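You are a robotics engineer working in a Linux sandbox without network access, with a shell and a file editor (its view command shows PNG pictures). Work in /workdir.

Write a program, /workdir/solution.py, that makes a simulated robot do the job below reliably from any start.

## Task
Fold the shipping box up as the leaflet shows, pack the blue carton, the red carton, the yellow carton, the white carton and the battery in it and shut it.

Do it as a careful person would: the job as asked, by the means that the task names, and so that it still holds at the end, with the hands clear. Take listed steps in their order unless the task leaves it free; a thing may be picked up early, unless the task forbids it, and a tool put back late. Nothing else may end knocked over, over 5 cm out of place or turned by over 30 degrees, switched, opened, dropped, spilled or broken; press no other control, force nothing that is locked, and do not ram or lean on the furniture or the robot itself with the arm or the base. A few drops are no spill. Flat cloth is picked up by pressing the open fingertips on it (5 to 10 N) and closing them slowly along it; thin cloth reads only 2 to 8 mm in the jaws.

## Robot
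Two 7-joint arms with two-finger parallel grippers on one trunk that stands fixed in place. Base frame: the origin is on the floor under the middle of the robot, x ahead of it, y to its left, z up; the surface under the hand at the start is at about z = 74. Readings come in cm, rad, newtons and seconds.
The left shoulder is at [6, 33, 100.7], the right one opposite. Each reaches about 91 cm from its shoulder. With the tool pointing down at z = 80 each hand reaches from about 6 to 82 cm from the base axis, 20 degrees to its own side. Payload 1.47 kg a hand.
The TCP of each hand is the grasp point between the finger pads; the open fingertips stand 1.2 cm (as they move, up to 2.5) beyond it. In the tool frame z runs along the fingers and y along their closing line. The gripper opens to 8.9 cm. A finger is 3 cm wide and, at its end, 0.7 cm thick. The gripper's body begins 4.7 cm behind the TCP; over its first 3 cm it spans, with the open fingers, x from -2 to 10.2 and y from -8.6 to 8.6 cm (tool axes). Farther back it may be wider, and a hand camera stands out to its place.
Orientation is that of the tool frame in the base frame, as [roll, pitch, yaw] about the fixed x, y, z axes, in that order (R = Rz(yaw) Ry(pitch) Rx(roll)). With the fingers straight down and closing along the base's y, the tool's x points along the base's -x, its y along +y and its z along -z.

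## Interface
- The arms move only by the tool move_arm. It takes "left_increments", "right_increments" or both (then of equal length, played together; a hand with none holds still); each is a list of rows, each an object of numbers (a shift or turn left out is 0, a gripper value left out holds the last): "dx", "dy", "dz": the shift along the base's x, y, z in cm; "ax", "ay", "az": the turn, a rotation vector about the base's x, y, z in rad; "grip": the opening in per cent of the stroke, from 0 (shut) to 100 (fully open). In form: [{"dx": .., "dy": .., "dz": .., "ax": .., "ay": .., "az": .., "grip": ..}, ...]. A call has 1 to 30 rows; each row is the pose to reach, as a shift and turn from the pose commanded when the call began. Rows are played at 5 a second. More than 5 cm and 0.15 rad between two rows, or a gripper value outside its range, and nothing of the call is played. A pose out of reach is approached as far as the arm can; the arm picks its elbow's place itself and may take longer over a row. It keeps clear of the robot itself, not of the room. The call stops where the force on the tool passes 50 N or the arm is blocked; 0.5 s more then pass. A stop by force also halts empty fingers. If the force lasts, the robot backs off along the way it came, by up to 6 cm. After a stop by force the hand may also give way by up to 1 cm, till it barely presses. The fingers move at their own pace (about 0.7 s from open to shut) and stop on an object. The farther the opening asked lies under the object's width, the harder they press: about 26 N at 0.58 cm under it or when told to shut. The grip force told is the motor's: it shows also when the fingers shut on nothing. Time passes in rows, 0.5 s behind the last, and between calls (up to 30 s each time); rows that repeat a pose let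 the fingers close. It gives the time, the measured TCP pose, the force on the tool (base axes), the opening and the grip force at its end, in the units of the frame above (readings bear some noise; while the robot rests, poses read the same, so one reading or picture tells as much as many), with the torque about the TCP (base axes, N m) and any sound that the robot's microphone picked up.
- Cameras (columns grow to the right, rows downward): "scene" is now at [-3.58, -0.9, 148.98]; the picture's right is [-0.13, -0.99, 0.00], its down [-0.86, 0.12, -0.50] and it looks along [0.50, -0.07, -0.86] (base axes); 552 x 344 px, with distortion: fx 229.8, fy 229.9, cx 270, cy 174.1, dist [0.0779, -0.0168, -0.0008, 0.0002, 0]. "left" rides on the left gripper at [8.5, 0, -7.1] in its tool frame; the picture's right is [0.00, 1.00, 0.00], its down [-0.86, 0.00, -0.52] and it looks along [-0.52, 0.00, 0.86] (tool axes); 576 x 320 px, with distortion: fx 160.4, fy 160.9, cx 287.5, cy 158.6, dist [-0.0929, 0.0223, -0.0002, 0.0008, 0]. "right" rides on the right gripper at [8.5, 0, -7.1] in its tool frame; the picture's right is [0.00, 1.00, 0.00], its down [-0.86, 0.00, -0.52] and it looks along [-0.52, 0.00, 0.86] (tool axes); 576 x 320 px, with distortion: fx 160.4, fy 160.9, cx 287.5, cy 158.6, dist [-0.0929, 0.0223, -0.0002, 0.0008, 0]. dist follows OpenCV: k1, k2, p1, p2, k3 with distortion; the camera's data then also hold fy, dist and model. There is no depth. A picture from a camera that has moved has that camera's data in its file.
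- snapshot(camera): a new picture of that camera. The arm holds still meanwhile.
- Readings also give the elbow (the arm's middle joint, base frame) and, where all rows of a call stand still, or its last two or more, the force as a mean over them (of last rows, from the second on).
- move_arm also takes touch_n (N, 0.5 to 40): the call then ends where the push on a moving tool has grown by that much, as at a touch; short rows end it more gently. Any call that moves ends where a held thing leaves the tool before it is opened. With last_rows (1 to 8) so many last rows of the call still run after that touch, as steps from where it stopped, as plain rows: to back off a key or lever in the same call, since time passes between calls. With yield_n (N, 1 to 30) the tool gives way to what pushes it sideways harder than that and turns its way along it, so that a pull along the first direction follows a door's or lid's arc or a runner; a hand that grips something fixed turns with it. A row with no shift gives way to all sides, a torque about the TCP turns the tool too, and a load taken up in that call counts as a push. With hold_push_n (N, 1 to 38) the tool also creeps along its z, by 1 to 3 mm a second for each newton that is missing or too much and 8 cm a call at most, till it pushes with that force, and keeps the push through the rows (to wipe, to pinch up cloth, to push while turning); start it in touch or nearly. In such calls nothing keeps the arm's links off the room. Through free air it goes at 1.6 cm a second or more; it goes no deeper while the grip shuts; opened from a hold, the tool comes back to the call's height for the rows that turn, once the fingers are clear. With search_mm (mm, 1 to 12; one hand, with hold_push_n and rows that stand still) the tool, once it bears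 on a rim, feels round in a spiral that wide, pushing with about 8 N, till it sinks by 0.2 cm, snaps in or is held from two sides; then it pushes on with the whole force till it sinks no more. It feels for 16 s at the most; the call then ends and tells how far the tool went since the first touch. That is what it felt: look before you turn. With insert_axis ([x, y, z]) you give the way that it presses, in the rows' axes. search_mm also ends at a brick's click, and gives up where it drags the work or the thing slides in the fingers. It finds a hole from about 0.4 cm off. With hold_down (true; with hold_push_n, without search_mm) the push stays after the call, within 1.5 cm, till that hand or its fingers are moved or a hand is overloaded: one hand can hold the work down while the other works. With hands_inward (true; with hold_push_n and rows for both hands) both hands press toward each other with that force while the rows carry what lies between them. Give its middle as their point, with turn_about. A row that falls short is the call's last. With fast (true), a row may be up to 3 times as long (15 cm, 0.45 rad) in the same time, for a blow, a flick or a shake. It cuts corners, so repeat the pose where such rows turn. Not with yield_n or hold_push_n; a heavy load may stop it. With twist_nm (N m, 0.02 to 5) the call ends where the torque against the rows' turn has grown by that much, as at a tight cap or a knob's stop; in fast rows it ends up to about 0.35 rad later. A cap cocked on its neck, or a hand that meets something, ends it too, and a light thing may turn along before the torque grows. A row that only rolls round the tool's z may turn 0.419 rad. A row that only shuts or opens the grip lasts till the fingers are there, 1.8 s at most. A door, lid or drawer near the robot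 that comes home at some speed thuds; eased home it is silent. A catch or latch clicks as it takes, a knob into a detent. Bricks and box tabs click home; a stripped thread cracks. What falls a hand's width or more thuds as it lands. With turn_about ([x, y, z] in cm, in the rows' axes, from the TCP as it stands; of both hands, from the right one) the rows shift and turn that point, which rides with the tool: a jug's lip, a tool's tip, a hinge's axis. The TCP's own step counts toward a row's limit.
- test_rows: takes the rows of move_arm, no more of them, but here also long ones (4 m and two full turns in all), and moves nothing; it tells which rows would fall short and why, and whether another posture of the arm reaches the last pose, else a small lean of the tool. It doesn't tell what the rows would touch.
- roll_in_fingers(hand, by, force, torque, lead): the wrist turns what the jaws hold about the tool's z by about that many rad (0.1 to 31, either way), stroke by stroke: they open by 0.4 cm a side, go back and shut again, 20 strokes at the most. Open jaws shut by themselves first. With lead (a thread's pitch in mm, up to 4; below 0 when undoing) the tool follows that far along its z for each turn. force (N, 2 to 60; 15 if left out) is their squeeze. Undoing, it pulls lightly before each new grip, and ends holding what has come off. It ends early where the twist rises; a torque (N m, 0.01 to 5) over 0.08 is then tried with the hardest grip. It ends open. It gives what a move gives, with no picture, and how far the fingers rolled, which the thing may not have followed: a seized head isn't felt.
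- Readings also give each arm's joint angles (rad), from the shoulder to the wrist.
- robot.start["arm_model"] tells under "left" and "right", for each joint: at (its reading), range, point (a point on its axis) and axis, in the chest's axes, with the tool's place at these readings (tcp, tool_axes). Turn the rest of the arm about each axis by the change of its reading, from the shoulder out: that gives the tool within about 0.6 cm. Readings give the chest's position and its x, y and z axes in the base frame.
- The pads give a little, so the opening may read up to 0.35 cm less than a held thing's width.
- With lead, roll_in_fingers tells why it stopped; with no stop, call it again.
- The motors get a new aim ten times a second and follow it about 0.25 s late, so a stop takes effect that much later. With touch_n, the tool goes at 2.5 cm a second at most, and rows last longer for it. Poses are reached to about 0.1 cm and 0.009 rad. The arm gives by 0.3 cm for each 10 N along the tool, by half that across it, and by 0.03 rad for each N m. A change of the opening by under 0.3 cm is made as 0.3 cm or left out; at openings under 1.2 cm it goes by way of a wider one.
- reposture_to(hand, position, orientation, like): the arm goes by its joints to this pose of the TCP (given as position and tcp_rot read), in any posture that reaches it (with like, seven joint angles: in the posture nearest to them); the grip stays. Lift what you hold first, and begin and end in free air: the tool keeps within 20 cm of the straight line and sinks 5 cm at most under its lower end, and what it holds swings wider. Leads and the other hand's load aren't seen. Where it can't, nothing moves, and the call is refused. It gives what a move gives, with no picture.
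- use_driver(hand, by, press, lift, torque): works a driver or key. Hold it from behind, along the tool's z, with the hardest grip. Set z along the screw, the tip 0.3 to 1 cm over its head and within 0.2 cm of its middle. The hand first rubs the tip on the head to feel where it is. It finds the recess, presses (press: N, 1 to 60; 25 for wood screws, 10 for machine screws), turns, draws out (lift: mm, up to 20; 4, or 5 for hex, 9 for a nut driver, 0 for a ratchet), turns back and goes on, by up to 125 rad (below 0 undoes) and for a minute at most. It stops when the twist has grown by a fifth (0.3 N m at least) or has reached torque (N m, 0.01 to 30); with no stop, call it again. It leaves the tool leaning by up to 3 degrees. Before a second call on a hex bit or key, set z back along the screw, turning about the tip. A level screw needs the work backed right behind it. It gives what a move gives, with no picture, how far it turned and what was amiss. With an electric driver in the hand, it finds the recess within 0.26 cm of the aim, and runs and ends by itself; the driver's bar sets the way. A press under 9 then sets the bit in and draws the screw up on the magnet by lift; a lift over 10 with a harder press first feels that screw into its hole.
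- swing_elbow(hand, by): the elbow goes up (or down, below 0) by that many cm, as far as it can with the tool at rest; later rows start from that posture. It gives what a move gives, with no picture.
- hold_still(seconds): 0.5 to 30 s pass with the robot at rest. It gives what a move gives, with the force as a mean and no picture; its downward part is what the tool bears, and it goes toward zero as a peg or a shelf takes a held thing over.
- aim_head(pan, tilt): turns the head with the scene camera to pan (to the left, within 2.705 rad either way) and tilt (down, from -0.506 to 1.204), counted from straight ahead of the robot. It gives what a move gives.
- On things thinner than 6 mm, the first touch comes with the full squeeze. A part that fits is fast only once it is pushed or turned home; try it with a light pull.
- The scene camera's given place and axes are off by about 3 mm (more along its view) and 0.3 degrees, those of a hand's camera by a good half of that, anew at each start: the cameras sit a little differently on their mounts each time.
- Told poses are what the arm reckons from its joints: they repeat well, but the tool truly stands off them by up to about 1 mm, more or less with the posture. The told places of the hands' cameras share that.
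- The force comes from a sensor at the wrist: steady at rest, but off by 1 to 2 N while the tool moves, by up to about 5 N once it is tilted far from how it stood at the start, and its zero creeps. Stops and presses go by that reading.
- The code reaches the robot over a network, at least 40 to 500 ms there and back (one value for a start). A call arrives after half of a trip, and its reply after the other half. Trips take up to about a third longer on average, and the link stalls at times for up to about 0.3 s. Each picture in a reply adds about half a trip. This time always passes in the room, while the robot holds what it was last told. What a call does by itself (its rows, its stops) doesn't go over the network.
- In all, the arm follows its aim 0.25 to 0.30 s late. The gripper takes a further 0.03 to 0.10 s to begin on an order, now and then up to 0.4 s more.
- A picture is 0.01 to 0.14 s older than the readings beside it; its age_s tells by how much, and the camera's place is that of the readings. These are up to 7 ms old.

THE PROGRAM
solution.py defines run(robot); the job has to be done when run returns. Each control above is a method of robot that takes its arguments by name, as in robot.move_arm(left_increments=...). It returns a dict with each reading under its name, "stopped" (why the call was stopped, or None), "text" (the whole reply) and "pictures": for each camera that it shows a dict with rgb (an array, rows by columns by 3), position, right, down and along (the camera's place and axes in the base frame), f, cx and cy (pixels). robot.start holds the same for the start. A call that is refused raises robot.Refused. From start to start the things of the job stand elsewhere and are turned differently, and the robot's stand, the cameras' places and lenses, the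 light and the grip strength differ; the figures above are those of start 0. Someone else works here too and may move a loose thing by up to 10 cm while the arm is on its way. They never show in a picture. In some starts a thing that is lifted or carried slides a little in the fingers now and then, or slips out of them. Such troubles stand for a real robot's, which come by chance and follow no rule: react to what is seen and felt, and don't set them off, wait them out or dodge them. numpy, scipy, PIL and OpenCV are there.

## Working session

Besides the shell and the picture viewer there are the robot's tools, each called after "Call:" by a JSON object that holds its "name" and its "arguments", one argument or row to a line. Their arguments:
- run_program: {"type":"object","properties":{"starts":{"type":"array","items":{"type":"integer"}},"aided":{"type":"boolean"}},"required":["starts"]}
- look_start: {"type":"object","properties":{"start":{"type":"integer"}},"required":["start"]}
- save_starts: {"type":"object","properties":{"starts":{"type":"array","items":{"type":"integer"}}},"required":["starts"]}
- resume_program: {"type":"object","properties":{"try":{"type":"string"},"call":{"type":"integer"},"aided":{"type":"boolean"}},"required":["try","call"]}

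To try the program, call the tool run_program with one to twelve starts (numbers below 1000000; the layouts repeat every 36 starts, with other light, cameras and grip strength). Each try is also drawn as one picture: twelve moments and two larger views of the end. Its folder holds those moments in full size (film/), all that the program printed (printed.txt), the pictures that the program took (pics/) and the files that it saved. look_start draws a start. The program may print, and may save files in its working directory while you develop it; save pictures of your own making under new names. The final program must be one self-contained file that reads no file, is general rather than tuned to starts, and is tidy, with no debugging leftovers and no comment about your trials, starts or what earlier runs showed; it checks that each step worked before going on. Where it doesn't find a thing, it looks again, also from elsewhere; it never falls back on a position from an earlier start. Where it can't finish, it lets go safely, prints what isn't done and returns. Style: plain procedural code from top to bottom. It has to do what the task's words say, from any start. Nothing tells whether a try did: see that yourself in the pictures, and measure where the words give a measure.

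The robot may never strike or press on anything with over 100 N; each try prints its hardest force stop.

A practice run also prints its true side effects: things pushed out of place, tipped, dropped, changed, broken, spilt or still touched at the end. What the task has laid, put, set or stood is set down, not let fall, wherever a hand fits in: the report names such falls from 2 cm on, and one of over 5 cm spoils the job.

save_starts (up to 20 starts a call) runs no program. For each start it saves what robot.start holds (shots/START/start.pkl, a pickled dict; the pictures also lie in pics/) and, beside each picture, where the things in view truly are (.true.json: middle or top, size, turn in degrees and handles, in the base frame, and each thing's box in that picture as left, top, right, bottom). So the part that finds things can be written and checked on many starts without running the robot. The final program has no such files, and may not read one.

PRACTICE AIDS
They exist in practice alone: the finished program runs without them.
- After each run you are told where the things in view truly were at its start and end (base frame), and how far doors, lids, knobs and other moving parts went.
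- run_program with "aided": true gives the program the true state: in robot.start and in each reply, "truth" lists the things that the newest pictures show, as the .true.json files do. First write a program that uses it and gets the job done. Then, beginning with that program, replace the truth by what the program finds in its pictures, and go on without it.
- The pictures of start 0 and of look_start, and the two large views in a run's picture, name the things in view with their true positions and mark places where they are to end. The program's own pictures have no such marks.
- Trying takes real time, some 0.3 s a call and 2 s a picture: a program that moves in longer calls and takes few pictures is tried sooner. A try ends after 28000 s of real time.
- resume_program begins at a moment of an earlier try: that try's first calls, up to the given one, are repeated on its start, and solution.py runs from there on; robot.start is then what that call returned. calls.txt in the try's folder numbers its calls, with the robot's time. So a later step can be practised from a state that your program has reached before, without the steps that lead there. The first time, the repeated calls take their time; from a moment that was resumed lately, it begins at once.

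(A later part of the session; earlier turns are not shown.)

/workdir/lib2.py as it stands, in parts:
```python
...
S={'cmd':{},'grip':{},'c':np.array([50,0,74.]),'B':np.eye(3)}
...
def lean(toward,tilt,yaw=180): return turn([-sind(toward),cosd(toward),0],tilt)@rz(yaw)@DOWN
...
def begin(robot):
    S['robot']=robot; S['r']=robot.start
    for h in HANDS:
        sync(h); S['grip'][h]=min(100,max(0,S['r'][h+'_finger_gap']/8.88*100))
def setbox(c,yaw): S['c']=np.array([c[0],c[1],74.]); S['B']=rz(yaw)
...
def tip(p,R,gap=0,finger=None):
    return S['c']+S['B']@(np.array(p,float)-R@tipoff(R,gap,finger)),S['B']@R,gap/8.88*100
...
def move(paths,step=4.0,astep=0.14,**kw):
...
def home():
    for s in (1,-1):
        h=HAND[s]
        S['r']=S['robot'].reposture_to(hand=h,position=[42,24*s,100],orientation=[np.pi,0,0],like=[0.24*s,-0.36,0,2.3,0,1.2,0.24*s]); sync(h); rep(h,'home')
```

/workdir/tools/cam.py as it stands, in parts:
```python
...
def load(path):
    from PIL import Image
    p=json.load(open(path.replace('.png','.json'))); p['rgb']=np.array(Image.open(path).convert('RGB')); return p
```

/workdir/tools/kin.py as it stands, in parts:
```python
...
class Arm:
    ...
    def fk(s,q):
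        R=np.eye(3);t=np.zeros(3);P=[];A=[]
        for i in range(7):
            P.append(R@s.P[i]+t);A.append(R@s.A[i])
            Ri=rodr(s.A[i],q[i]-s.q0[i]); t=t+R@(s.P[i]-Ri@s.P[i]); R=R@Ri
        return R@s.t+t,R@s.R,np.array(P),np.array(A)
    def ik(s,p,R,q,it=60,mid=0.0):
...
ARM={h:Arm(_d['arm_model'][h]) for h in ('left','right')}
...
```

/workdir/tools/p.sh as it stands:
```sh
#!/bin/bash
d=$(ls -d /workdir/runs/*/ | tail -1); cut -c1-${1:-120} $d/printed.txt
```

```bash
cd /workdir; tools/p.sh 230 | head -120
```

```text
down r [ 16.8 -10.5   5.5] F [ 0.8  0.1 -1.2] g 0.0 t 253.5
 l [-6.9  3.5  1.5] F [-0.3  0.9  5.1] g 0.96 t 253.5
up r [  7.5 -10.5   9.5] F [2.2 0.  0.4] g 0.0 t 261.1
 l [-7.   3.5  1.5] F [-0.7 -0.   5.7] g 0.96 t 261.1
  box[43.8, -6.3, 74.2] -7/1  : bw=90.7 fw=90.0 iw=89.1 l=8.0 lbe=96.5 ls=91.2 rbe=96.1 rlw=3.3 rs=90.8 wt=91.5
  box[44.0, -6.2, 74.1] -6/0  rest: bw=43.0 fw=89.5 iw=89.1 lbe=96.5 ls=91.2 rbe=96.1 rs=90.8 wt=91.5
flap grip r [22.  -5.2 13.9] F [0.  0.7 0.4] g 0.29 t 270.9
  box[44.0, -6.2, 74.2] -6/0  : bw=42.6 fw=89.5 iw=89.1 lbe=96.5 ls=91.2 rs=90.8 wt=91.5
flap r [18.5 -5.2 13.4] F [-0.7  0.5 -0.1] g 0.32 t 278.2
  box[44.0, -6.2, 74.2] -6/0  : flap=111.9 fw=89.5 iw=89.1 lbe=96.5 ls=91.2 rbe=96.1 rs=90.8 wt=91.5
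  box[43.9, -6.2, 74.2] -6/0  rest: bw=42.2 flap=62.9 fw=89.5 iw=89.2 lbe=96.5 ls=91.2 rbe=96.1 rs=90.8 wt=91.4
wing grip r [16.7 -9.9  9.6] F [-0.8  0.6 -0.3] g 0.32 t 292.1
  box[43.9, -6.2, 74.2] -6/0  : flap=62.8 fw=89.8 iw=89.2 lbe=96.5 ls=91.2 rbe=96.1 rlw=18.5 rs=90.8 wt=91.4
   NOTE right hand out of reach, approached as far as the arm can: row 12 (row 12: the arm would meet the other arm; short by 0.6 cm and 0.175 rad)
wing r [16.1 -8.6 10.3] F [ 1.3 -1.6  2.2] g 0.29 t 300.8
  box[43.8, -6.2, 74.1] -6/0  : flap=62.8 fw=89.6 iw=89.2 lbe=96.5 ls=91.2 rbe=96.0 rlw=94.2 rs=90.7 wt=91.4
  box[43.9, -6.1, 74.2] -6/0  rest: bw=42.5 flap=62.8 fw=89.5 iw=89.2 lbe=96.5 ls=91.1 rbe=96.0 rlw=50.2 rs=90.7 wt=91.4
   SHORT right [-0.04 -0.69  0.08]
grip front r [-6.8 -3.4  1.5] F [-3.3 -3.2 11. ] g 0.96 t 317.0
  box[43.9, -6.2, 74.1] -6/0  : bw=41.2 fw=89.8 iw=90.7 lbe=96.4 ls=91.1 rbe=96.0 rs=90.7 wt=89.9
   NOTE left hand out of reach, approached as far as the arm can: row 6 (row 6: joint 2, 7 at its end (1 is at the shoulder); short by 0.6 cm and 0.052 rad)
   SHORT left [-1.17  8.46  5.02]
wing grip l [14.6 18.7 14.6] F [ 0.2 -0.5  0.2] g 6.02 t 328.5
  box[44.0, -6.1, 74.1] -6/0  : bw=41.2 fw=89.7 iw=90.7 lbe=96.4 ls=91.1 rbe=96.0 rs=90.7 wt=89.9
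   NOTE left hand out of reach, approached as far as the arm can: row 2 (row 2: joint 2, 7 at its end (1 is at the shoulder); short by 2.2 cm and 0.035 rad)
   NOTE the left forearm leant on something, up to 17 N
   SHORT left [1.08 8.81 1.57]
wing l [15.4 14.6 12.5] F [ 0.1 -0.4  0.1] g 0.0 t 333.3
  box[44.0, -6.1, 74.1] -6/0  : bw=41.2 fw=89.6 iw=90.7 lbe=96.4 ls=91.1 rbe=96.0 rs=90.7 wt=89.9
   NOTE the left forearm leant on something, up to 9 N
  box[44.0, -6.1, 74.1] -6/0  rest: bw=41.1 fw=89.6 iw=90.7 lbe=96.4 ls=91.1 rbe=96.0 rs=90.7 wt=89.9
  box[44.0, -6.2, 74.1] -6/0  packing: lbe=96.4 ls=91.1 rbe=96.0 rlw=50.2 rs=90.7 wt=88.3
   NOTE right hand out of reach, approached as far as the arm can: row 6 (row 6: joint 7 at its end (1 is at the shoulder); short by 1.6 cm and 0.105 rad)
   SHORT right [-11.27  -0.19  12.34]
   NOTE right hand out of reach, approached as far as the arm can: row 1 (row 1: joint 7 at its end (1 is at the shoulder); short by 2.5 cm and 0.122 rad)
   SHORT right [-11.04  -0.1   11.96]
picked r [ 10.3 -20.6  13. ] F [-0.3  0.1 -0.2] g 5.57 t 350.8
   NOTE right hand out of reach, approached as far as the arm can: row 1 (row 1: joint 7 at its end (1 is at the shoulder); short by 2.1 cm and 0.122 rad)
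   SHORT right [  8.33 -16.2   11.07]
over r [ 10.3 -20.6  12.7] F [-0.4  0.  -0.2] g 0.0 t 353.7
   NOTE stopped in row 7 (right hand): the force on the tool passed its limit at 56 N (the readings are from after the stop); the commanded pose is now the measured one
set r [ 1.4 -5.8  4.1] F [-0.8  1.3  3.5] g 0.0 t 356.0
   NOTE stopped in row 3 (right hand): the force on the tool passed its limit at 55 N (the readings are from after the stop); the commanded pose is now the measured one
free r [ 1.5 -5.7  4.1] F [-0.7 -1.4  4. ] g 0.35 t 357.3
picked l [-7.3 23.1  0.8] F [-0.1 -0.2 -0.5] g 3.01 t 365.4
over l [0.3 5.5 1.7] F [-0.5 -0.3 -0.7] g 3.01 t 370.3
set l [0.4 5.5 1.3] F [0.3 0.6 3.4] g 3.01 t 371.5
free l [0.3 5.4 9. ] F [-0.2 -0.  -0.6] g 3.71 t 375.2
   NOTE right hand out of reach, approached as far as the arm can: row 6 (row 6: joint 7 at its end (1 is at the shoulder); short by 0.5 cm and 0.07 rad)
   SHORT right [-3.02 -0.47 10.61]
   NOTE right hand out of reach, approached as far as the arm can: row 1 (row 1: joint 7 at its end (1 is at the shoulder); short by 2.7 cm and 0.122 rad)
   SHORT right [-3.04 -0.54 10.26]
picked r [  5.9 -21.   11.2] F [-0.4  0.1  0. ] g 4.74 t 380.3
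   NOTE right hand out of reach, approached as far as the arm can: row 1 (row 1: joint 7 at its end (1 is at the shoulder); short by 1.3 cm and 0.122 rad)
   SHORT right [  2.81 -21.45   9.36]
over r [  5.9 -21.   11. ] F [-0.4  0.2 -0.2] g 0.0 t 383.4
   NOTE right hand out of reach, approached as far as the arm can: row 1 (row 1: joint 7 at its end (1 is at the shoulder); short by 3.4 cm and 0.14 rad)
   SHORT right [  2.81 -21.45   9.94]
set r [  5.9 -21.   11. ] F [-0.3  0.5 -0.2] g 0.0 t 384.5
   NOTE right hand out of reach, approached as far as the arm can: row 1 (row 1: joint 7 at its end (1 is at the shoulder); short by 3.4 cm and 0.14 rad)
   SHORT right [  2.81 -21.45   1.98]
free r [  5.9 -21.   11. ] F [-0.6  0.1 -0.3] g 0.0 t 385.5
picked l [ 3.7 29.9  0.8] F [-0.1 -0.2 -0.3] g 2.62 t 393.0
   NOTE left hand out of reach, approached as far as the arm can: row 11 (row 11: joint 7 at its end (1 is at the shoulder); short by 0.9 cm and 0.035 rad)
   SHORT left [1.18 3.74 5.41]
over l [-2.2  3.9  7. ] F [ 0.1  0.  -0.5] g 2.62 t 397.6
   NOTE left hand out of reach, approached as far as the arm can: row 1 (row 1: joint 7 at its end (1 is at the shoulder); short by 3.4 cm and 0.087 rad)
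   SHORT left [1.24 3.73 5.95]
set l [-2.1  3.8  7. ] F [ 0.  -0.2 -0.5] g 2.62 t 398.7
   NOTE left hand out of reach, approached as far as the arm can: row 1 (row 1: joint 7 at its end (1 is at the shoulder); short by 3.4 cm and 0.087 rad)
   SHORT left [ 1.25  3.73 -2.24]
free l [-2.1  3.8  6.7] F [ 0.  -0.1 -0.4] g 2.62 t 399.8
   NOTE left hand out of reach, approached as far as the arm can: row 7 (row 7: joint 7 at its end (1 is at the shoulder); short by 1.6 cm and 0.07 rad)
   SHORT left [-3.78 -2.72  9.49]
   NOTE left hand out of reach, approached as far as the arm can: row 1 (row 1: joint 7 at its end (1 is at the shoulder); short by 3.4 cm and 0.052 rad)
   SHORT left [-3.79 -2.76  9.14]
picked l [14.6 33.2 10. ] F [ 0.1  0.3 -0.4] g 4.83 t 406.7
   NOTE left hand out of reach, approached as far as the arm can: row 1 (row 1: joint 7 at its end (1 is at the shoulder); short by 2.7 cm and 0.087 rad)
   SHORT left [13.39 32.03  8.24]
over l [14.6 33.2  9.9] F [ 0.   0.  -0.4] g 0.0 t 409.7
   NOTE left hand out of reach, approached as far as the arm can: row 1 (row 1: joint 7 at its end (1 is at the shoulder); short by 3.0 cm and 0.07 rad)
   SHORT left [12.97 31.16  8.59]
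set l [14.3 32.3  9.7] F [-0.2 -0.5 -0.3] g 0.0 t 410.8
   NOTE left hand out of reach, approached as far as the arm can: row 1 (row 1: joint 7 at its end (1 is at the shoulder); short by 3.0 cm and 0.087 rad)
   SHORT left [12.54 30.53  0.32]
free l [13.9 31.7  9.4] F [-0.1 -0.  -0.5] g 0.0 t 411.9
  box[41.5, -1.3, 74.1] 1/0  packed: bw=25.4 flap=62.7 lbe=96.3 ls=91.1 rs=91.6 wt=88.2
   NOTE right hand out of reach, approached as far as the arm can: row 6 (row 6: joint 7 at its end (1 is at the shoulder); short by 0.5 cm and 0.017 rad)
   SHORT left [-1.99  5.05  7.18]
   SHORT right [-3.13 -6.81  7.23]
behind l [19.2 15.4 15.2] F [-0.1 -0.3 -0.4] g 2.62 t 416.6
behind r [ 17.9 -17.1  15.2] F [-0.1  0.1 -0.5] g 2.53 t 416.6
  box[41.5, -1.3, 74.1] 1/0  behind: bw=25.4 flap=62.7 lbe=96.3 ls=91.1 rbe=96.0 rlw=50.2 rs=91.6
   NOTE right hand out of reach, approached as far as the arm can: row 1 (row 1: joint 7 at its end (1 is at the shoulder); short by 1.5 cm and 0.035 rad)
   SHORT left [11.7   4.29 -0.42]
   SHORT right [10.47 -6.35  0.62]
raised l [19.3 14.4 14.1] F [-0.  -0.1 -0.1] g 3.04 t 418.8
raised r [ 17.9 -16.9  15.1] F [ 0.   0.1 -0.2] g 3.04 t 418.8
  box[41.5, -1.3, 74.1] 1/0  raised: bw=25.4 flap=62.7 lbe=96.3 ls=91.1 rbe=96.0 rlw=50.2 rs=91.6
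   NOTE right hand out of reach, approached as far as the arm can: row 2 (row 2: joint 7 at its end (1 is at the shoulder); short by 3.1 cm and 0.035 rad)
   SHORT left [ 6.36  4.31 -0.3 ]
   SHORT right [ 8.34 -7.04  0.25]
wings l [13.2 11.9 14.4] F [-0.3 -0.1 -0.2] g 3.04 t 421.0
wings r [ 15.  -15.   14.9] F [ 0.   0.3 -0.2] g 3.04 t 421.0
  box[41.5, -1.3, 74.1] 1/0  wings: bw=25.4 flap=62.7 lbe=96.3 ls=91.1 rbe=96.0 rlw=50.2 rs=91.6
   NOTE right hand out of reach, approached as far as the arm can: row 1 (row 1: joint 7 at its end (1 is at the shoulder); short by 2.8 cm and 0.035 rad)
   SHORT left [6.76 2.94 1.04]
   SHORT right [10.37 -6.32  1.8 ]
lid 20 l [10.8 10.6 14.3] F [-0.1 -0.1 -0.2] g 4.22 t 423.1
lid 20 r [ 14.2 -14.3  15. ] F [ 0.   0.3 -0.2] g 4.22 t 423.1
  box[41.5, -1.3, 74.1] 1/0  lid 20: bw=25.4 flap=62.7 lbe=96.3 ls=91.1 rbe=96.0 rlw=50.2 rs=91.6
   NOTE right hand out of reach, approached as far as the arm can: row 2 (row 2: joint 7 at its end (1 is at the shoulder); short by 3.0 cm and 0.035 rad)
   SHORT left [5.42 1.56 2.21]
   SHORT right [ 9.63 -4.64  3.01]
lid 38 l [ 7.   9.2 13.5] F [ 0.1 -0.3 -0.8] g 4.22 t 425.1
lid 38 r [ 11.1 -12.6  14.3] F [-0.3  0.1  0. ] g 4.22 t 425.1
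  box[41.5, -1.3, 74.1] 1/0  lid 38: bw=25.4 flap=62.7 lbe=96.3 ls=91.1 rbe=96.0 rlw=50.2 rs=91.6
   NOTE right hand out of reach, approached as far as the arm can: row 1 (row 1: joint 7 at its end (1 is at the shoulder); short by 0.9 cm and 0.017 rad)
   SHORT left [4.53 1.01 2.86]
   SHORT right [ 8.2  -3.31  3.65]
```

View /workdir/runs/036_start26/film.png

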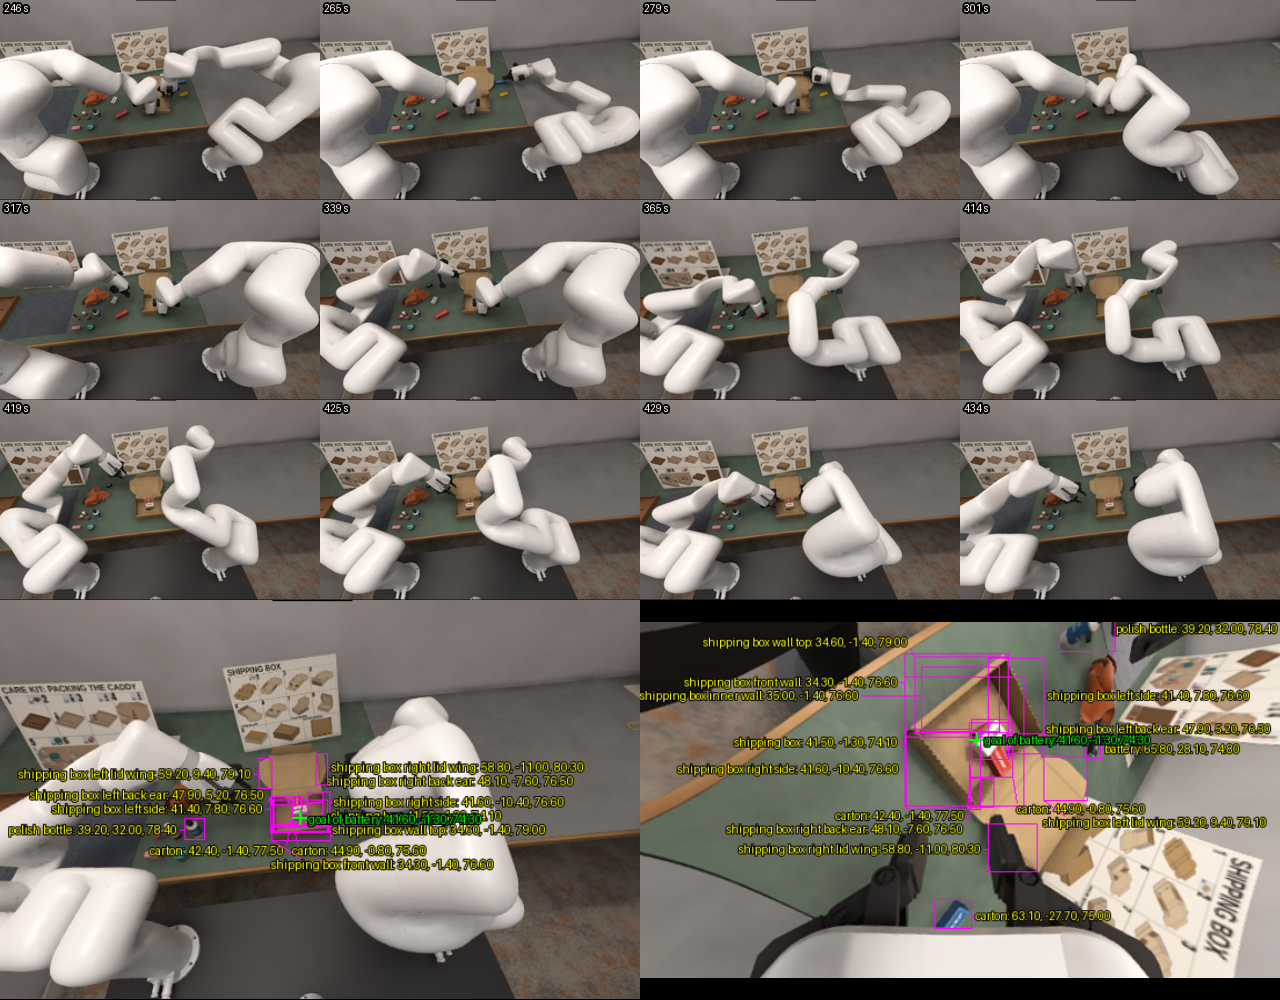

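```bash
cd /workdir; python3 - <<'EOF'
import sys; sys.path.insert(0,'tools')
from kin import *
np.set_printoptions(precision=2,suppress=True,linewidth=200)
for h in ARM:
    a=ARM[h]; print(h,a.lo,a.hi)
a=ARM['right']
t,R,P,A=a.fk(np.zeros(7)); print(t,R,P,A,sep='\n')
import pickle
d=pickle.load(open('shots/0/start.pkl','rb')); print(d.keys()); print(d['arm_model'].keys()); print(d['text'][:3000])
EOF
head -30 runs/036_start26/calls.txt | cut -c1-250; ls runs/036_start26/pics | tail -3; cat runs/036_start26/pics/$(ls runs/036_start26/pics | grep -v true | grep json | tail -1)
```

```text
left [-3.05 -2.02 -3.05 -0.05 -3.05 -1.66 -3.05] [3.05 2.06 3.05 3.16 3.05 3.11 3.05]
right [-3.05 -2.02 -3.05 -0.05 -3.05 -1.66 -3.05] [3.05 2.06 3.05 3.16 3.05 3.11 3.05]
[ -4.12 -33.   188.94]
[[-1. -0. -0.]
 [ 0. -1. -0.]
 [-0. -0.  1.]]
[[  6.   -33.   100.7 ]
 [  6.   -33.   100.7 ]
 [  6.   -33.   130.  ]
 [ 11.25 -33.   130.  ]
 [  3.49 -33.   164.25]
 [  3.49 -33.   164.25]
 [ -4.11 -33.   173.96]]
[[ 0.  0.  1.]
 [ 0.  1.  0.]
 [ 0. -0.  1.]
 [ 0.  1.  0.]
 [-0. -0.  1.]
 [ 0.  1.  0.]
 [-0. -0.  1.]]
dict_keys(['stopped', 'text', 't', 'left_position', 'left_tcp_rot', 'left_force', 'left_ft_torque', 'left_finger_gap', 'left_gripper_force', 'left_joint angles', 'left_elbow', 'right_position', 'right_tcp_rot', 'right_force', 'right_ft_torque', 'right_finger_gap', 'right_gripper_force', 'right_joint angles', 'right_elbow', 'chest position', 'chest axes', 'head pan, tilt', 'pictures', 'arm_model'])
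dict_keys(['left', 'right'])
t: 0.0
left_position: [49.23, 20.61, 99.05]
left_tcp_rot: [3.14, -0.002, -3.14]
left_force: [0.0, 0.0, 0.0]
left_ft_torque: [0.0, 0.0, 0.0]
left_finger_gap: 8.88
left_gripper_force: 0.1
left_joint angles: [1.735, -0.386, -1.299, 2.044, -0.394, 1.234, -2.546]
left_elbow: [12.61, 41.79, 128.4]
right_position: [44.12, -13.83, 103.34]
right_tcp_rot: [-3.141, 0.0, -3.14]
right_force: [0.0, 0.0, 0.0]
right_ft_torque: [0.0, 0.0, 0.0]
right_finger_gap: 8.88
right_gripper_force: 0.1
right_joint angles: [1.456, -0.293, -0.876, 2.033, -0.232, 1.306, -2.482]
right_elbow: [9.41, -38.7, 129.71]
chest position: [0.0, -0.01, 100.7]
chest axes: [[1.0, 0.0004, 0.0], [-0.0004, 1.0, 0.0], [0.0, 0.0, 1.0]]
head pan, tilt: [-0.134, 1.044]
1 3.9 s reposture_to
2 8.0 s reposture_to
3 10.1 s move_arm
4 13.0 s move_arm
5 16.0 s move_arm
6 18.1 s move_arm
7 21.2 s move_arm
8 22.7 s move_arm
9 27.9 s move_arm
10 34.8 s hold_still
11 35.2 s snapshot
12 38.2 s move_arm
13 38.6 s snapshot
14 42.0 s move_arm
15 44.9 s move_arm
16 49.1 s move_arm
17 51.0 s move_arm
18 52.7 s move_arm
19 53.1 s snapshot
20 56.0 s move_arm
21 56.3 s snapshot
22 58.8 s move_arm
23 64.2 s move_arm
24 71.0 s hold_still
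25 71.4 s snapshot
26 74.4 s move_arm
27 74.8 s snapshot
28 81.7 s move_arm
29 85.5 s hold_still
30 85.9 s snapshot
251_scene.png
253_scene.json
253_scene.png
{"position": [-3.12, -0.85, 149.47], "right": [-0.1188, -0.9929, 0.0], "down": [-0.8203, 0.0982, -0.5635], "along": [0.5595, -0.067, -0.8261], "f": 216.4, "cx": 270.0, "cy": 174.1, "fy": 216.5, "dist": [0.0779, -0.0168, -0.0008, 0.0002, 0], "model": "radial", "age_s": 0.028}
```

```bash
cd /workdir; cat lib2.py steps.py > solution.py; cat >> solution.py <<'EOF'
import pickle,time
def run(robot):
    begin(robot); setbox((44.0,-6.2),0); home(); LOG=[]
    def go(h,w):
        p0,R0=S['cmd'][h]; q0=S['r'][h+'_joint angles']; t0=S['r']['t']
        move({h:w}); LOG.append((h,p0,R0,q0,S['cmd'][h],S['r'][h+'_joint angles'])); print(np.array(S['r'][h+'_joint angles']),S['r']['t']-t0)
    h='right'
    for w in [tip((0,-10,25),lean(0,0,0)),tip((0,0,22),lean(0,0,0)),tip((0,0,22),lean(0,0,90)),tip((0,0,22),lean(0,0,150)),tip((0,0,22),lean(0,0,0)),tip((0,0,22),lean(0,0,-90)),tip((0,0,22),lean(0,0,-150)),tip((0,0,22),lean(0,0,0)),
        tip((10,-8,22),lean(-90,35,0)),tip((15,-8,22),lean(-90,70,0)),tip((15,-8,22),lean(-90,70,90)),tip((15,-8,22),lean(-90,70,0)),tip((15,-8,22),lean(-90,70,-90)),tip((15,-8,22),lean(180,40,-90)),tip((-8,-8,22),lean(180,30,-90)),tip((-8,-8,22),lean(0,0,0)),tip((0,-10,25),lean(0,0,0))]:
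        go(h,w)
    for i in range(3): go(h,tip((0,-10,25),lean(0,0,0)))
    t0=time.time(); r=robot.test_rows(right_increments=[dict(dx=10),dict(dx=60)]); print(time.time()-t0,r)
    r=robot.test_rows(right_increments=[dict(dx=10),dict(dx=10,az=2.5)]); print(r)
    print(robot.hold_still(seconds=0.5)['t'],S['r']['t'])
    pickle.dump(LOG,open('log.pkl','wb'))
EOF
```

```text
(no output)
```

Call:
{"name": "run_program", "arguments": {
  "starts": [26],
  "aided": true
}}

```text
start 26: the program ran to its end; ended at 67 s after 26 calls; force stops 0; side effects: none; picture: runs/037_start26/film.png
truly, at the start (base frame, cm): shipping box middle [42.8, -6.5, 74.1], turned -95.0 degrees; carton middle [63.1, -27.7, 75.0], turned 95.0 degrees; shipping box inside top [42.9, -6.5, 74.3], turned -95.0 degrees; carton middle [39.1, 17.5, 75.0], turned 117.0 degrees; carton middle [50.7, -27.2, 74.9], turned -70.0 degrees; carton middle [50.8, 23.1, 75.0], turned -21.0 degrees; battery middle [65.8, 28.1, 74.8], turned -55.0 degrees; polish bottle middle [39.2, 32.0, 78.4], turned -90.0 degrees; shipping box right back ear middle [51.3, -18.9, 74.1], turned to 0.0 degrees (shut 90.0, open 0.0); duster middle [54.8, 36.1, 76.0], its own corners [[48.4, 43.3, 76.8], [53.5, 35.3, 74.1], [51.8, 30.9, 75.9], [60.0, 44.0, 74.1]], 26% lying open; shipping box right lid wing middle [60.7, -18.6, 74.1], turned to 0.0 degrees (shut 90.0, open 0.0); oil bottle middle [39.2, 38.5, 77.8], turned -90.0 degrees; shipping box left side middle [43.8, 5.0, 74.1], turned to 0.0 degrees (shut 90.0, open 0.0); shipping box left back ear middle [53.3, 4.1, 74.1], turned to 0.0 degrees (shut 90.0, open 0.0); shipping box right side middle [41.8, -18.1, 74.1], turned to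 0.0 degrees (shut 90.0, open 0.0); pick tin middle [32.2, 35.5, 75.4], turned -90.0 degrees
truly, at the end (base frame, cm): shipping box middle [42.8, -6.5, 74.1], turned -95.0 degrees; carton middle [63.1, -27.7, 75.0], turned 95.0 degrees; shipping box inside top [42.9, -6.5, 74.3], turned -95.0 degrees; carton middle [39.1, 17.5, 75.0], turned 117.0 degrees; carton middle [50.7, -27.2, 74.9], turned -70.0 degrees; carton middle [50.8, 23.1, 75.0], turned -21.0 degrees; battery middle [65.8, 28.1, 74.8], turned -55.0 degrees; polish bottle middle [39.2, 32.0, 78.4], turned -90.0 degrees; oil bottle middle [39.2, 38.5, 77.8], turned -90.0 degrees; shipping box right side middle [41.8, -18.1, 74.1], turned to 0.0 degrees (shut 90.0, open 0.0); shipping box right back ear middle [51.3, -18.9, 74.1], turned to 0.0 degrees (shut 90.0, open 0.0); pick tin middle [32.2, 35.5, 75.4], turned -90.0 degrees; shipping box right front ear middle [32.1, -17.2, 74.1], turned to -0.0 degrees (shut 90.0, open 0.0); shipping box back wall middle [52.3, -7.4, 74.1], turned to -0.0 degrees (shut 90.0, open 0.0); duster middle [54.8, 36.1, 76.0], its own corners [[48.4, 43.3, 76.8], [53.5, 35.3, 74.1], [51.8, 30.9, 75.9], [60.0, 44.0, 74.1]], 26% lying open; shipping box front wall middle [33.2, -5.7, 74.1], turned to -0.0 degrees (shut 90.0, open 0.0)
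truly, parts that move: shipping box right back ear turns from 90 (shut) to 0 (open) degrees: 0 at the start, 0 to 0 on the way, 0 at the end; shipping box right lid wing turns from 90 (shut) to 0 (open) degrees: 0 at the start, 0 to 0 on the way, 0 at the end; shipping box left side turns from 90 (shut) to 0 (open) degrees: 0 at the start, 0 to 0 on the way, 0 at the end; shipping box left back ear turns from 90 (shut) to 0 (open) degrees: 0 at the start, 0 to 0 on the way, 0 at the end; shipping box right side turns from 90 (shut) to 0 (open) degrees: 0 at the start, 0 to 0 on the way, 0 at the end; shipping box lid turns from 90 (shut) to 0 (open) degrees: -0 at the start, -0 to -0 on the way, -0 at the end; shipping box right front ear turns from 90 (shut) to 0 (open) degrees: -0 at the start, -0 to -0 on the way, -0 at the end; shipping box back wall turns from 90 (shut) to 0 (open) degrees: -0 at the start, -0 to -0 on the way, -0 at the end
], 'size': [18.3, 14.3, 0.3], 'yaw': -95.0, 'tilt': 0, 'foot_top_z': [74.0, 74.3]}, {'name': 'carton', 'centre': [63.1, -27.7, 75.0], 'size': [8.8, 3.0, 2.1], 'yaw': 95.0, 'tilt': 0, 'foot_top_z': [74.0, 76.1]}, {'name': 'shipping box inside', 'top': [42.9, -6.5, 74.3], 'size': [15.6, 10.6], 'yaw': -95.0}, {'name': 'carton', 'centre': [39.1, 17.5, 75.0], 'size': [8.8, 3.0, 2.1], 'yaw': 117.0, 'tilt': 0, 'foot_top_z': [74.0, 76.1]}, {'name': 'carton', 'centre': [50.7, -27.2, 74.9], 'size': [5.8, 2.4, 1.8], 'yaw': -70.0, 'tilt': 0, 'foot_top_z': [74.0, 75.8]}, {'name': 'carton', 'centre': [50.8, 23.1, 75.0], 'size': [5.2, 2.7, 2.0], 'yaw': -21.0, 'tilt': 0, 'foot_top_z': [74.0, 76.0]}, {'name': 'battery', 'centre': [65.8, 28.1, 74.8], 'size': [4.8, 2.6, 1.7], 'yaw': -55.0, 'tilt': 0, 'foot_top_z': [74.0, 75.7]}, {'name': 'polish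 bottle', 'centre': [39.2, 32.0, 78.4], 'size': [3.2, 3.2, 8.8], 'yaw': -90.0, 'tilt': 0, 'foot_top_z': [74.0, 82.8]}, {'name': 'oil bottle', 'centre': [39.2, 38.5, 77.8], 'size': [2.6, 2.6, 7.6], 'yaw': -90.0, 'tilt': 0, 'foot_top_z': [74.0, 81.6]}, {'name': 'shipping box right side', 'centre': [41.8, -18.1, 74.1], 'moves': 'turns', 'axis': [-1.0, 0.09, 0.0], 'pivot': [42.0, -15.6, 74.1], 'now': 0.0, 'shut_open': [90.0, 0.0]}, {'name': 'shipping box right back ear', 'centre': [51.3, -18.9, 74.1], 'handles': [[53.3, -18.6, 74.1]], 'moves': 'turns', 'axis': [-0.09, -1.0, 0.0], 'pivot': [48.6, -18.7, 74.1], 'now': 0.0, 'shut_open': [90.0, 0.0]}, {'name': 'pick tin', 'centre': [32.2, 35.5, 75.4], 'size': [4.2, 4.2, 2.8], 'yaw': -90.0, 'tilt': 0, 'foot_top_z': [74.0, 76.8]}, {'name': 'shipping box right front ear', 'centre': [32.1, -17.2, 74.1], 'handles': [[29.8, -16.6, 74.1]], 'moves': 'turns', 'axis': [0.09, 1.0, 0.0], 'pivot': [35.0, -17.5, 74.1], 'now': -0.0, 'shut_open': [90.0, 0.0]}, {'name': 'shipping box back wall', 'centre': [52.3, -7.4, 74.1], 'moves': 'turns', 'axis': [-0.09, -1.0, 0.0], 'pivot': [49.9, -7.1, 74.1], 'now': -0.0, 'shut_open': [90.0, 0.0]}, {'name': 'duster', 'centre': [54.8, 36.1, 76.0], 'corners': [[48.1, 42.0, 74.2], [56.3, 26.8, 75.3], [64.6, 37.1, 75.7], [60.0, 44.0, 74.1]], 'top_z': 79.7, 'own_corners': [[48.4, 43.3, 76.8], [53.5, 35.3, 74.1], [51.8, 30.9, 75.9], [60.0, 44.0, 74.1]], 'lies_open': 0.26}, {'name': 'shipping box front wall', 'centre': [33.2, -5.7, 74.1], 'moves': 'turns', 'axis': [0.09, 1.0, 0.0], 'pivot': [35.6, -5.9, 74.1], 'now': -0.0, 'shut_open': [90.0, 0.0]}], 'pictures': {}}
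66.8 64.7
```

```bash
cd /workdir; cut -c1-700 runs/037_start26/printed.txt; ls runs/037_start26; python3 - <<'EOF'
import sys; sys.path.insert(0,'tools')
from kin import *
import glob
np.set_printoptions(precision=2,suppress=True,linewidth=200)
L=pickle.load(open(glob.glob('runs/037_start26/**/log.pkl',recursive=True)[0],'rb'))
a=ARM['right']
for h,p0,R0,q0,(p1,R1),q1 in L:
    q=np.array(q0); r=Rot.from_matrix(R1@R0.T).as_rotvec()
    for k in np.linspace(0,1,30)[1:]:
        q,e1,e2=a.ik(p0+(p1-p0)*k,Rot.from_rotvec(r*k).as_matrix()@R0,q)
    print(np.array(q1),q-q1,e1)
EOF
```

```text
home l [-2.  30.2 24.7] F [-0.2 -0.2  0. ] g 8.9 t 3.9
home r [ -2.  -17.8  24.8] F [-0.1  0.3  0. ] g 8.9 t 8.0
[ 0.31 -0.21  0.1   2.12  0.02  1.23 -2.74] 6.5
[ 0.4  -0.02  0.22  2.02  0.    1.15 -2.52] 1.6000000000000014
   NOTE right hand out of reach, approached as far as the arm can: row 12 (row 12: joint 7 at its end (1 is at the shoulder); short by 0.0 cm and 0.105 rad)
[ 2.85 -1.76 -0.81  1.89 -1.52  2.34 -3.06] 5.099999999999998
   NOTE right hand out of reach, approached as far as the arm can: row 1 (row 1: joint 7 at its end (1 is at the shoulder); short by 0.0 cm and 0.122 rad)
[ 2.85 -1.75 -0.82  1.89 -1.52  2.34 -3.06] 1.1000000000000014
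[ 2.63 -1.46 -1.06  1.9  -1.28  2.01 -0.5 ] 4.800000000000001
[ 2.56 -1.32 -1.14  1.91 -1.18  1.87  1.03] 3.299999999999997
[ 2.5  -1.19 -1.21  1.93 -1.08  1.75  2.03] 2.3999999999999986
[ 2.63 -1.47 -1.05  1.91 -1.28  2.01 -0.49] 4.800000000000004
[ 2.17 -1.75 -1.09  1.96 -1.22  1.57 -0.95] 1.8999999999999986
[ 2.01 -1.93 -1.32  1.9  -0.89  1.11 -1.37] 1.8999999999999986
[ 1.99 -1.85 -1.37  1.92 -0.81  1.05 -2.99] 3.3000000000000043
[ 1.94 -1.53 -1.54  1.95 -0.43  0.88 -1.65] 3.299999999999997
[ 1.96 -1.17 -1.69  1.97  0.09  0.81 -0.44] 3.3999999999999986
[ 1.18 -0.07 -0.81  2.3  -0.93  0.35  0.74] 3.0
[ 1.21 -0.81 -0.39  2.74 -0.85  0.98  0.9 ] 2.1000000000000014
[ 1.79 -0.82 -0.96  2.34 -0.65  1.4  -0.84] 3.3999999999999986
[ 1.89 -0.73 -1.14  2.08 -0.65  1.45 -1.02] 1.6000000000000014
[ 1.89 -0.73 -1.14  2.08 -0.65  1.45 -1.01] 1.1000000000000014
[ 1.89 -0.73 -1.14  2.08 -0.65  1.45 -1.01] 1.1000000000000014
[ 1.89 -0.73 -1.14  2.08 -0.65  1.45 -1.01] 1.0
0.6220951080322266 {'stopped': None, 'text': 'right hand would fall short: row 2 (row 2: joint 1 at its end (1 is at the shoulder); short by 33.4 cm and 0.0 rad; no clear posture reaches the last pose from here)', 'right hand would fall short': 'row 2 (row 2: joint 1 at its end (1 is at the shoulder); short by 33.4 cm and 0.0 rad; no clear posture reaches the last pose from here)', 'truth': [{'name': 'shipping box', 'centre': [42.8, -6.5, 74.1], 'size': [18.3, 14.3, 0.3], 'yaw': -95.0, 'tilt': 0, 'foot_top_z': [74.0, 74.3]}, {'name': 'carton', 'centre': [63.1, -27.7, 75.0], 'size': [8.8, 3.0, 2.1], 'yaw': 95.0, 'tilt': 0, 'foot_top_z': [74.0, 76.1]}, {'name': 'shipping box inside', 'top': [4
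{'stopped': None, 'text': 'right hand would fall short: row 2 (row 2: joint 7 at its end (1 is at the shoulder); short by 0.1 cm and 0.262 rad; another posture of the arm reaches the last pose)', 'right hand would fall short': 'row 2 (row 2: joint 7 at its end (1 is at the shoulder); short by 0.1 cm and 0.262 rad; another posture of the arm reaches the last pose)', 'truth': [{'name': 'shipping box', 'centre': [42.8, -6.5, 74.1], 'size': [18.3, 14.3, 0.3], 'yaw': -95.0, 'tilt': 0, 'foot_top_z': [74.0, 74.3]}, {'name': 'carton', 'centre': [63.1, -27.7, 75.0], 'size': [8.8, 3.0, 2.1], 'yaw': 95.0, 'tilt': 0, 'foot_top_z': [74.0, 76.1]}, {'name': 'shipping box inside', 'top': [42.9, -6.5, 74.3],
66.8 64.7
calls.txt
film
film.png
log.pkl
pics
printed.txt
solution.py
[ 0.31 -0.21  0.1   2.12  0.02  1.23 -2.74] [-0.03 -0.    0.03  0.    0.01 -0.   -0.01] 0.0027579599062247553
[ 0.4  -0.02  0.22  2.02  0.    1.15 -2.52] [-0.   -0.   -0.    0.    0.   -0.   -0.01] 0.0019355187941420705
[ 2.85 -1.76 -0.81  1.89 -1.52  2.34 -3.06] [ 0.12 -0.23  0.16 -0.01 -0.12  0.24  0.01] 5.038144833227164
[ 2.85 -1.75 -0.82  1.89 -1.52  2.34 -3.06] [ 0.21 -0.23  0.33  0.24  0.59  0.46  0.01] 17.43468591252228
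[ 2.63 -1.46 -1.06  1.9  -1.28  2.01 -0.5 ] [ 0.11 -0.16  0.12 -0.01 -0.12  0.17 -1.12] 0.00251551510283775
[ 2.56 -1.32 -1.14  1.91 -1.18  1.87  1.03] [ 0.06 -0.11  0.07 -0.01 -0.08  0.11 -1.12] 0.0015214104704225904
[ 2.5  -1.19 -1.21  1.93 -1.08  1.75  2.03] [ 0.07 -0.14  0.07 -0.02 -0.1   0.13 -1.11] 0.0009695213791229821
[ 2.63 -1.47 -1.05  1.91 -1.28  2.01 -0.49] [ 0.06 -0.08  0.06 -0.01 -0.06  0.09 -1.14] 0.001935329521731167
[ 2.17 -1.75 -1.09  1.96 -1.22  1.57 -0.95] [ 0.18 -0.25  0.23 -0.01 -0.21  0.27 -1.1 ] 0.005327570172163214
[ 2.01 -1.93 -1.32  1.9  -0.89  1.11 -1.37] [ 0.03 -0.09  0.07 -0.01 -0.1   0.08 -1.11] 0.01101351055478364
[ 1.99 -1.85 -1.37  1.92 -0.81  1.05 -2.99] [-0.02 -0.17  0.03  0.43 -0.89 -0.16 -0.07] 8.967235773274314
[ 1.94 -1.53 -1.54  1.95 -0.43  0.88 -1.65] [ 0.07 -0.41  0.23 -0.05 -0.48  0.25 -0.86] 0.003286069109434585
[ 1.96 -1.17 -1.69  1.97  0.09  0.81 -0.44] [-0.01 -0.28  0.12 -0.01 -0.41  0.04 -0.88] 0.0037426631761809086
[ 1.18 -0.07 -0.81  2.3  -0.93  0.35  0.74] [ 0.34 -0.05 -0.33 -0.01 -0.08  0.04 -1.12] 0.0002819656563726741
[ 1.21 -0.81 -0.39  2.74 -0.85  0.98  0.9 ] [ 0.03 -0.   -0.02 -0.01 -0.01  0.02 -1.15] 0.0140260144612514
[ 1.79 -0.82 -0.96  2.34 -0.65  1.4  -0.84] [ 0.15 -0.17 -0.04 -0.02 -0.13  0.13 -1.03] 0.003862420303329375
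[ 1.89 -0.73 -1.14  2.08 -0.65  1.45 -1.02] [ 0.18 -0.27  0.02 -0.03 -0.21  0.19 -0.99] 0.0014994320183750302
[ 1.89 -0.73 -1.14  2.08 -0.65  1.45 -1.01] [ 0.17 -0.25  0.01 -0.03 -0.19  0.18 -1.  ] 0.007332902833164665
[ 1.89 -0.73 -1.14  2.08 -0.65  1.45 -1.01] [ 0.17 -0.25  0.01 -0.03 -0.2   0.18 -1.  ] 0.007618301558743839
[ 1.89 -0.73 -1.14  2.08 -0.65  1.45 -1.01] [ 0.17 -0.25  0.01 -0.03 -0.2   0.18 -1.  ] 0.007618301558743839
```

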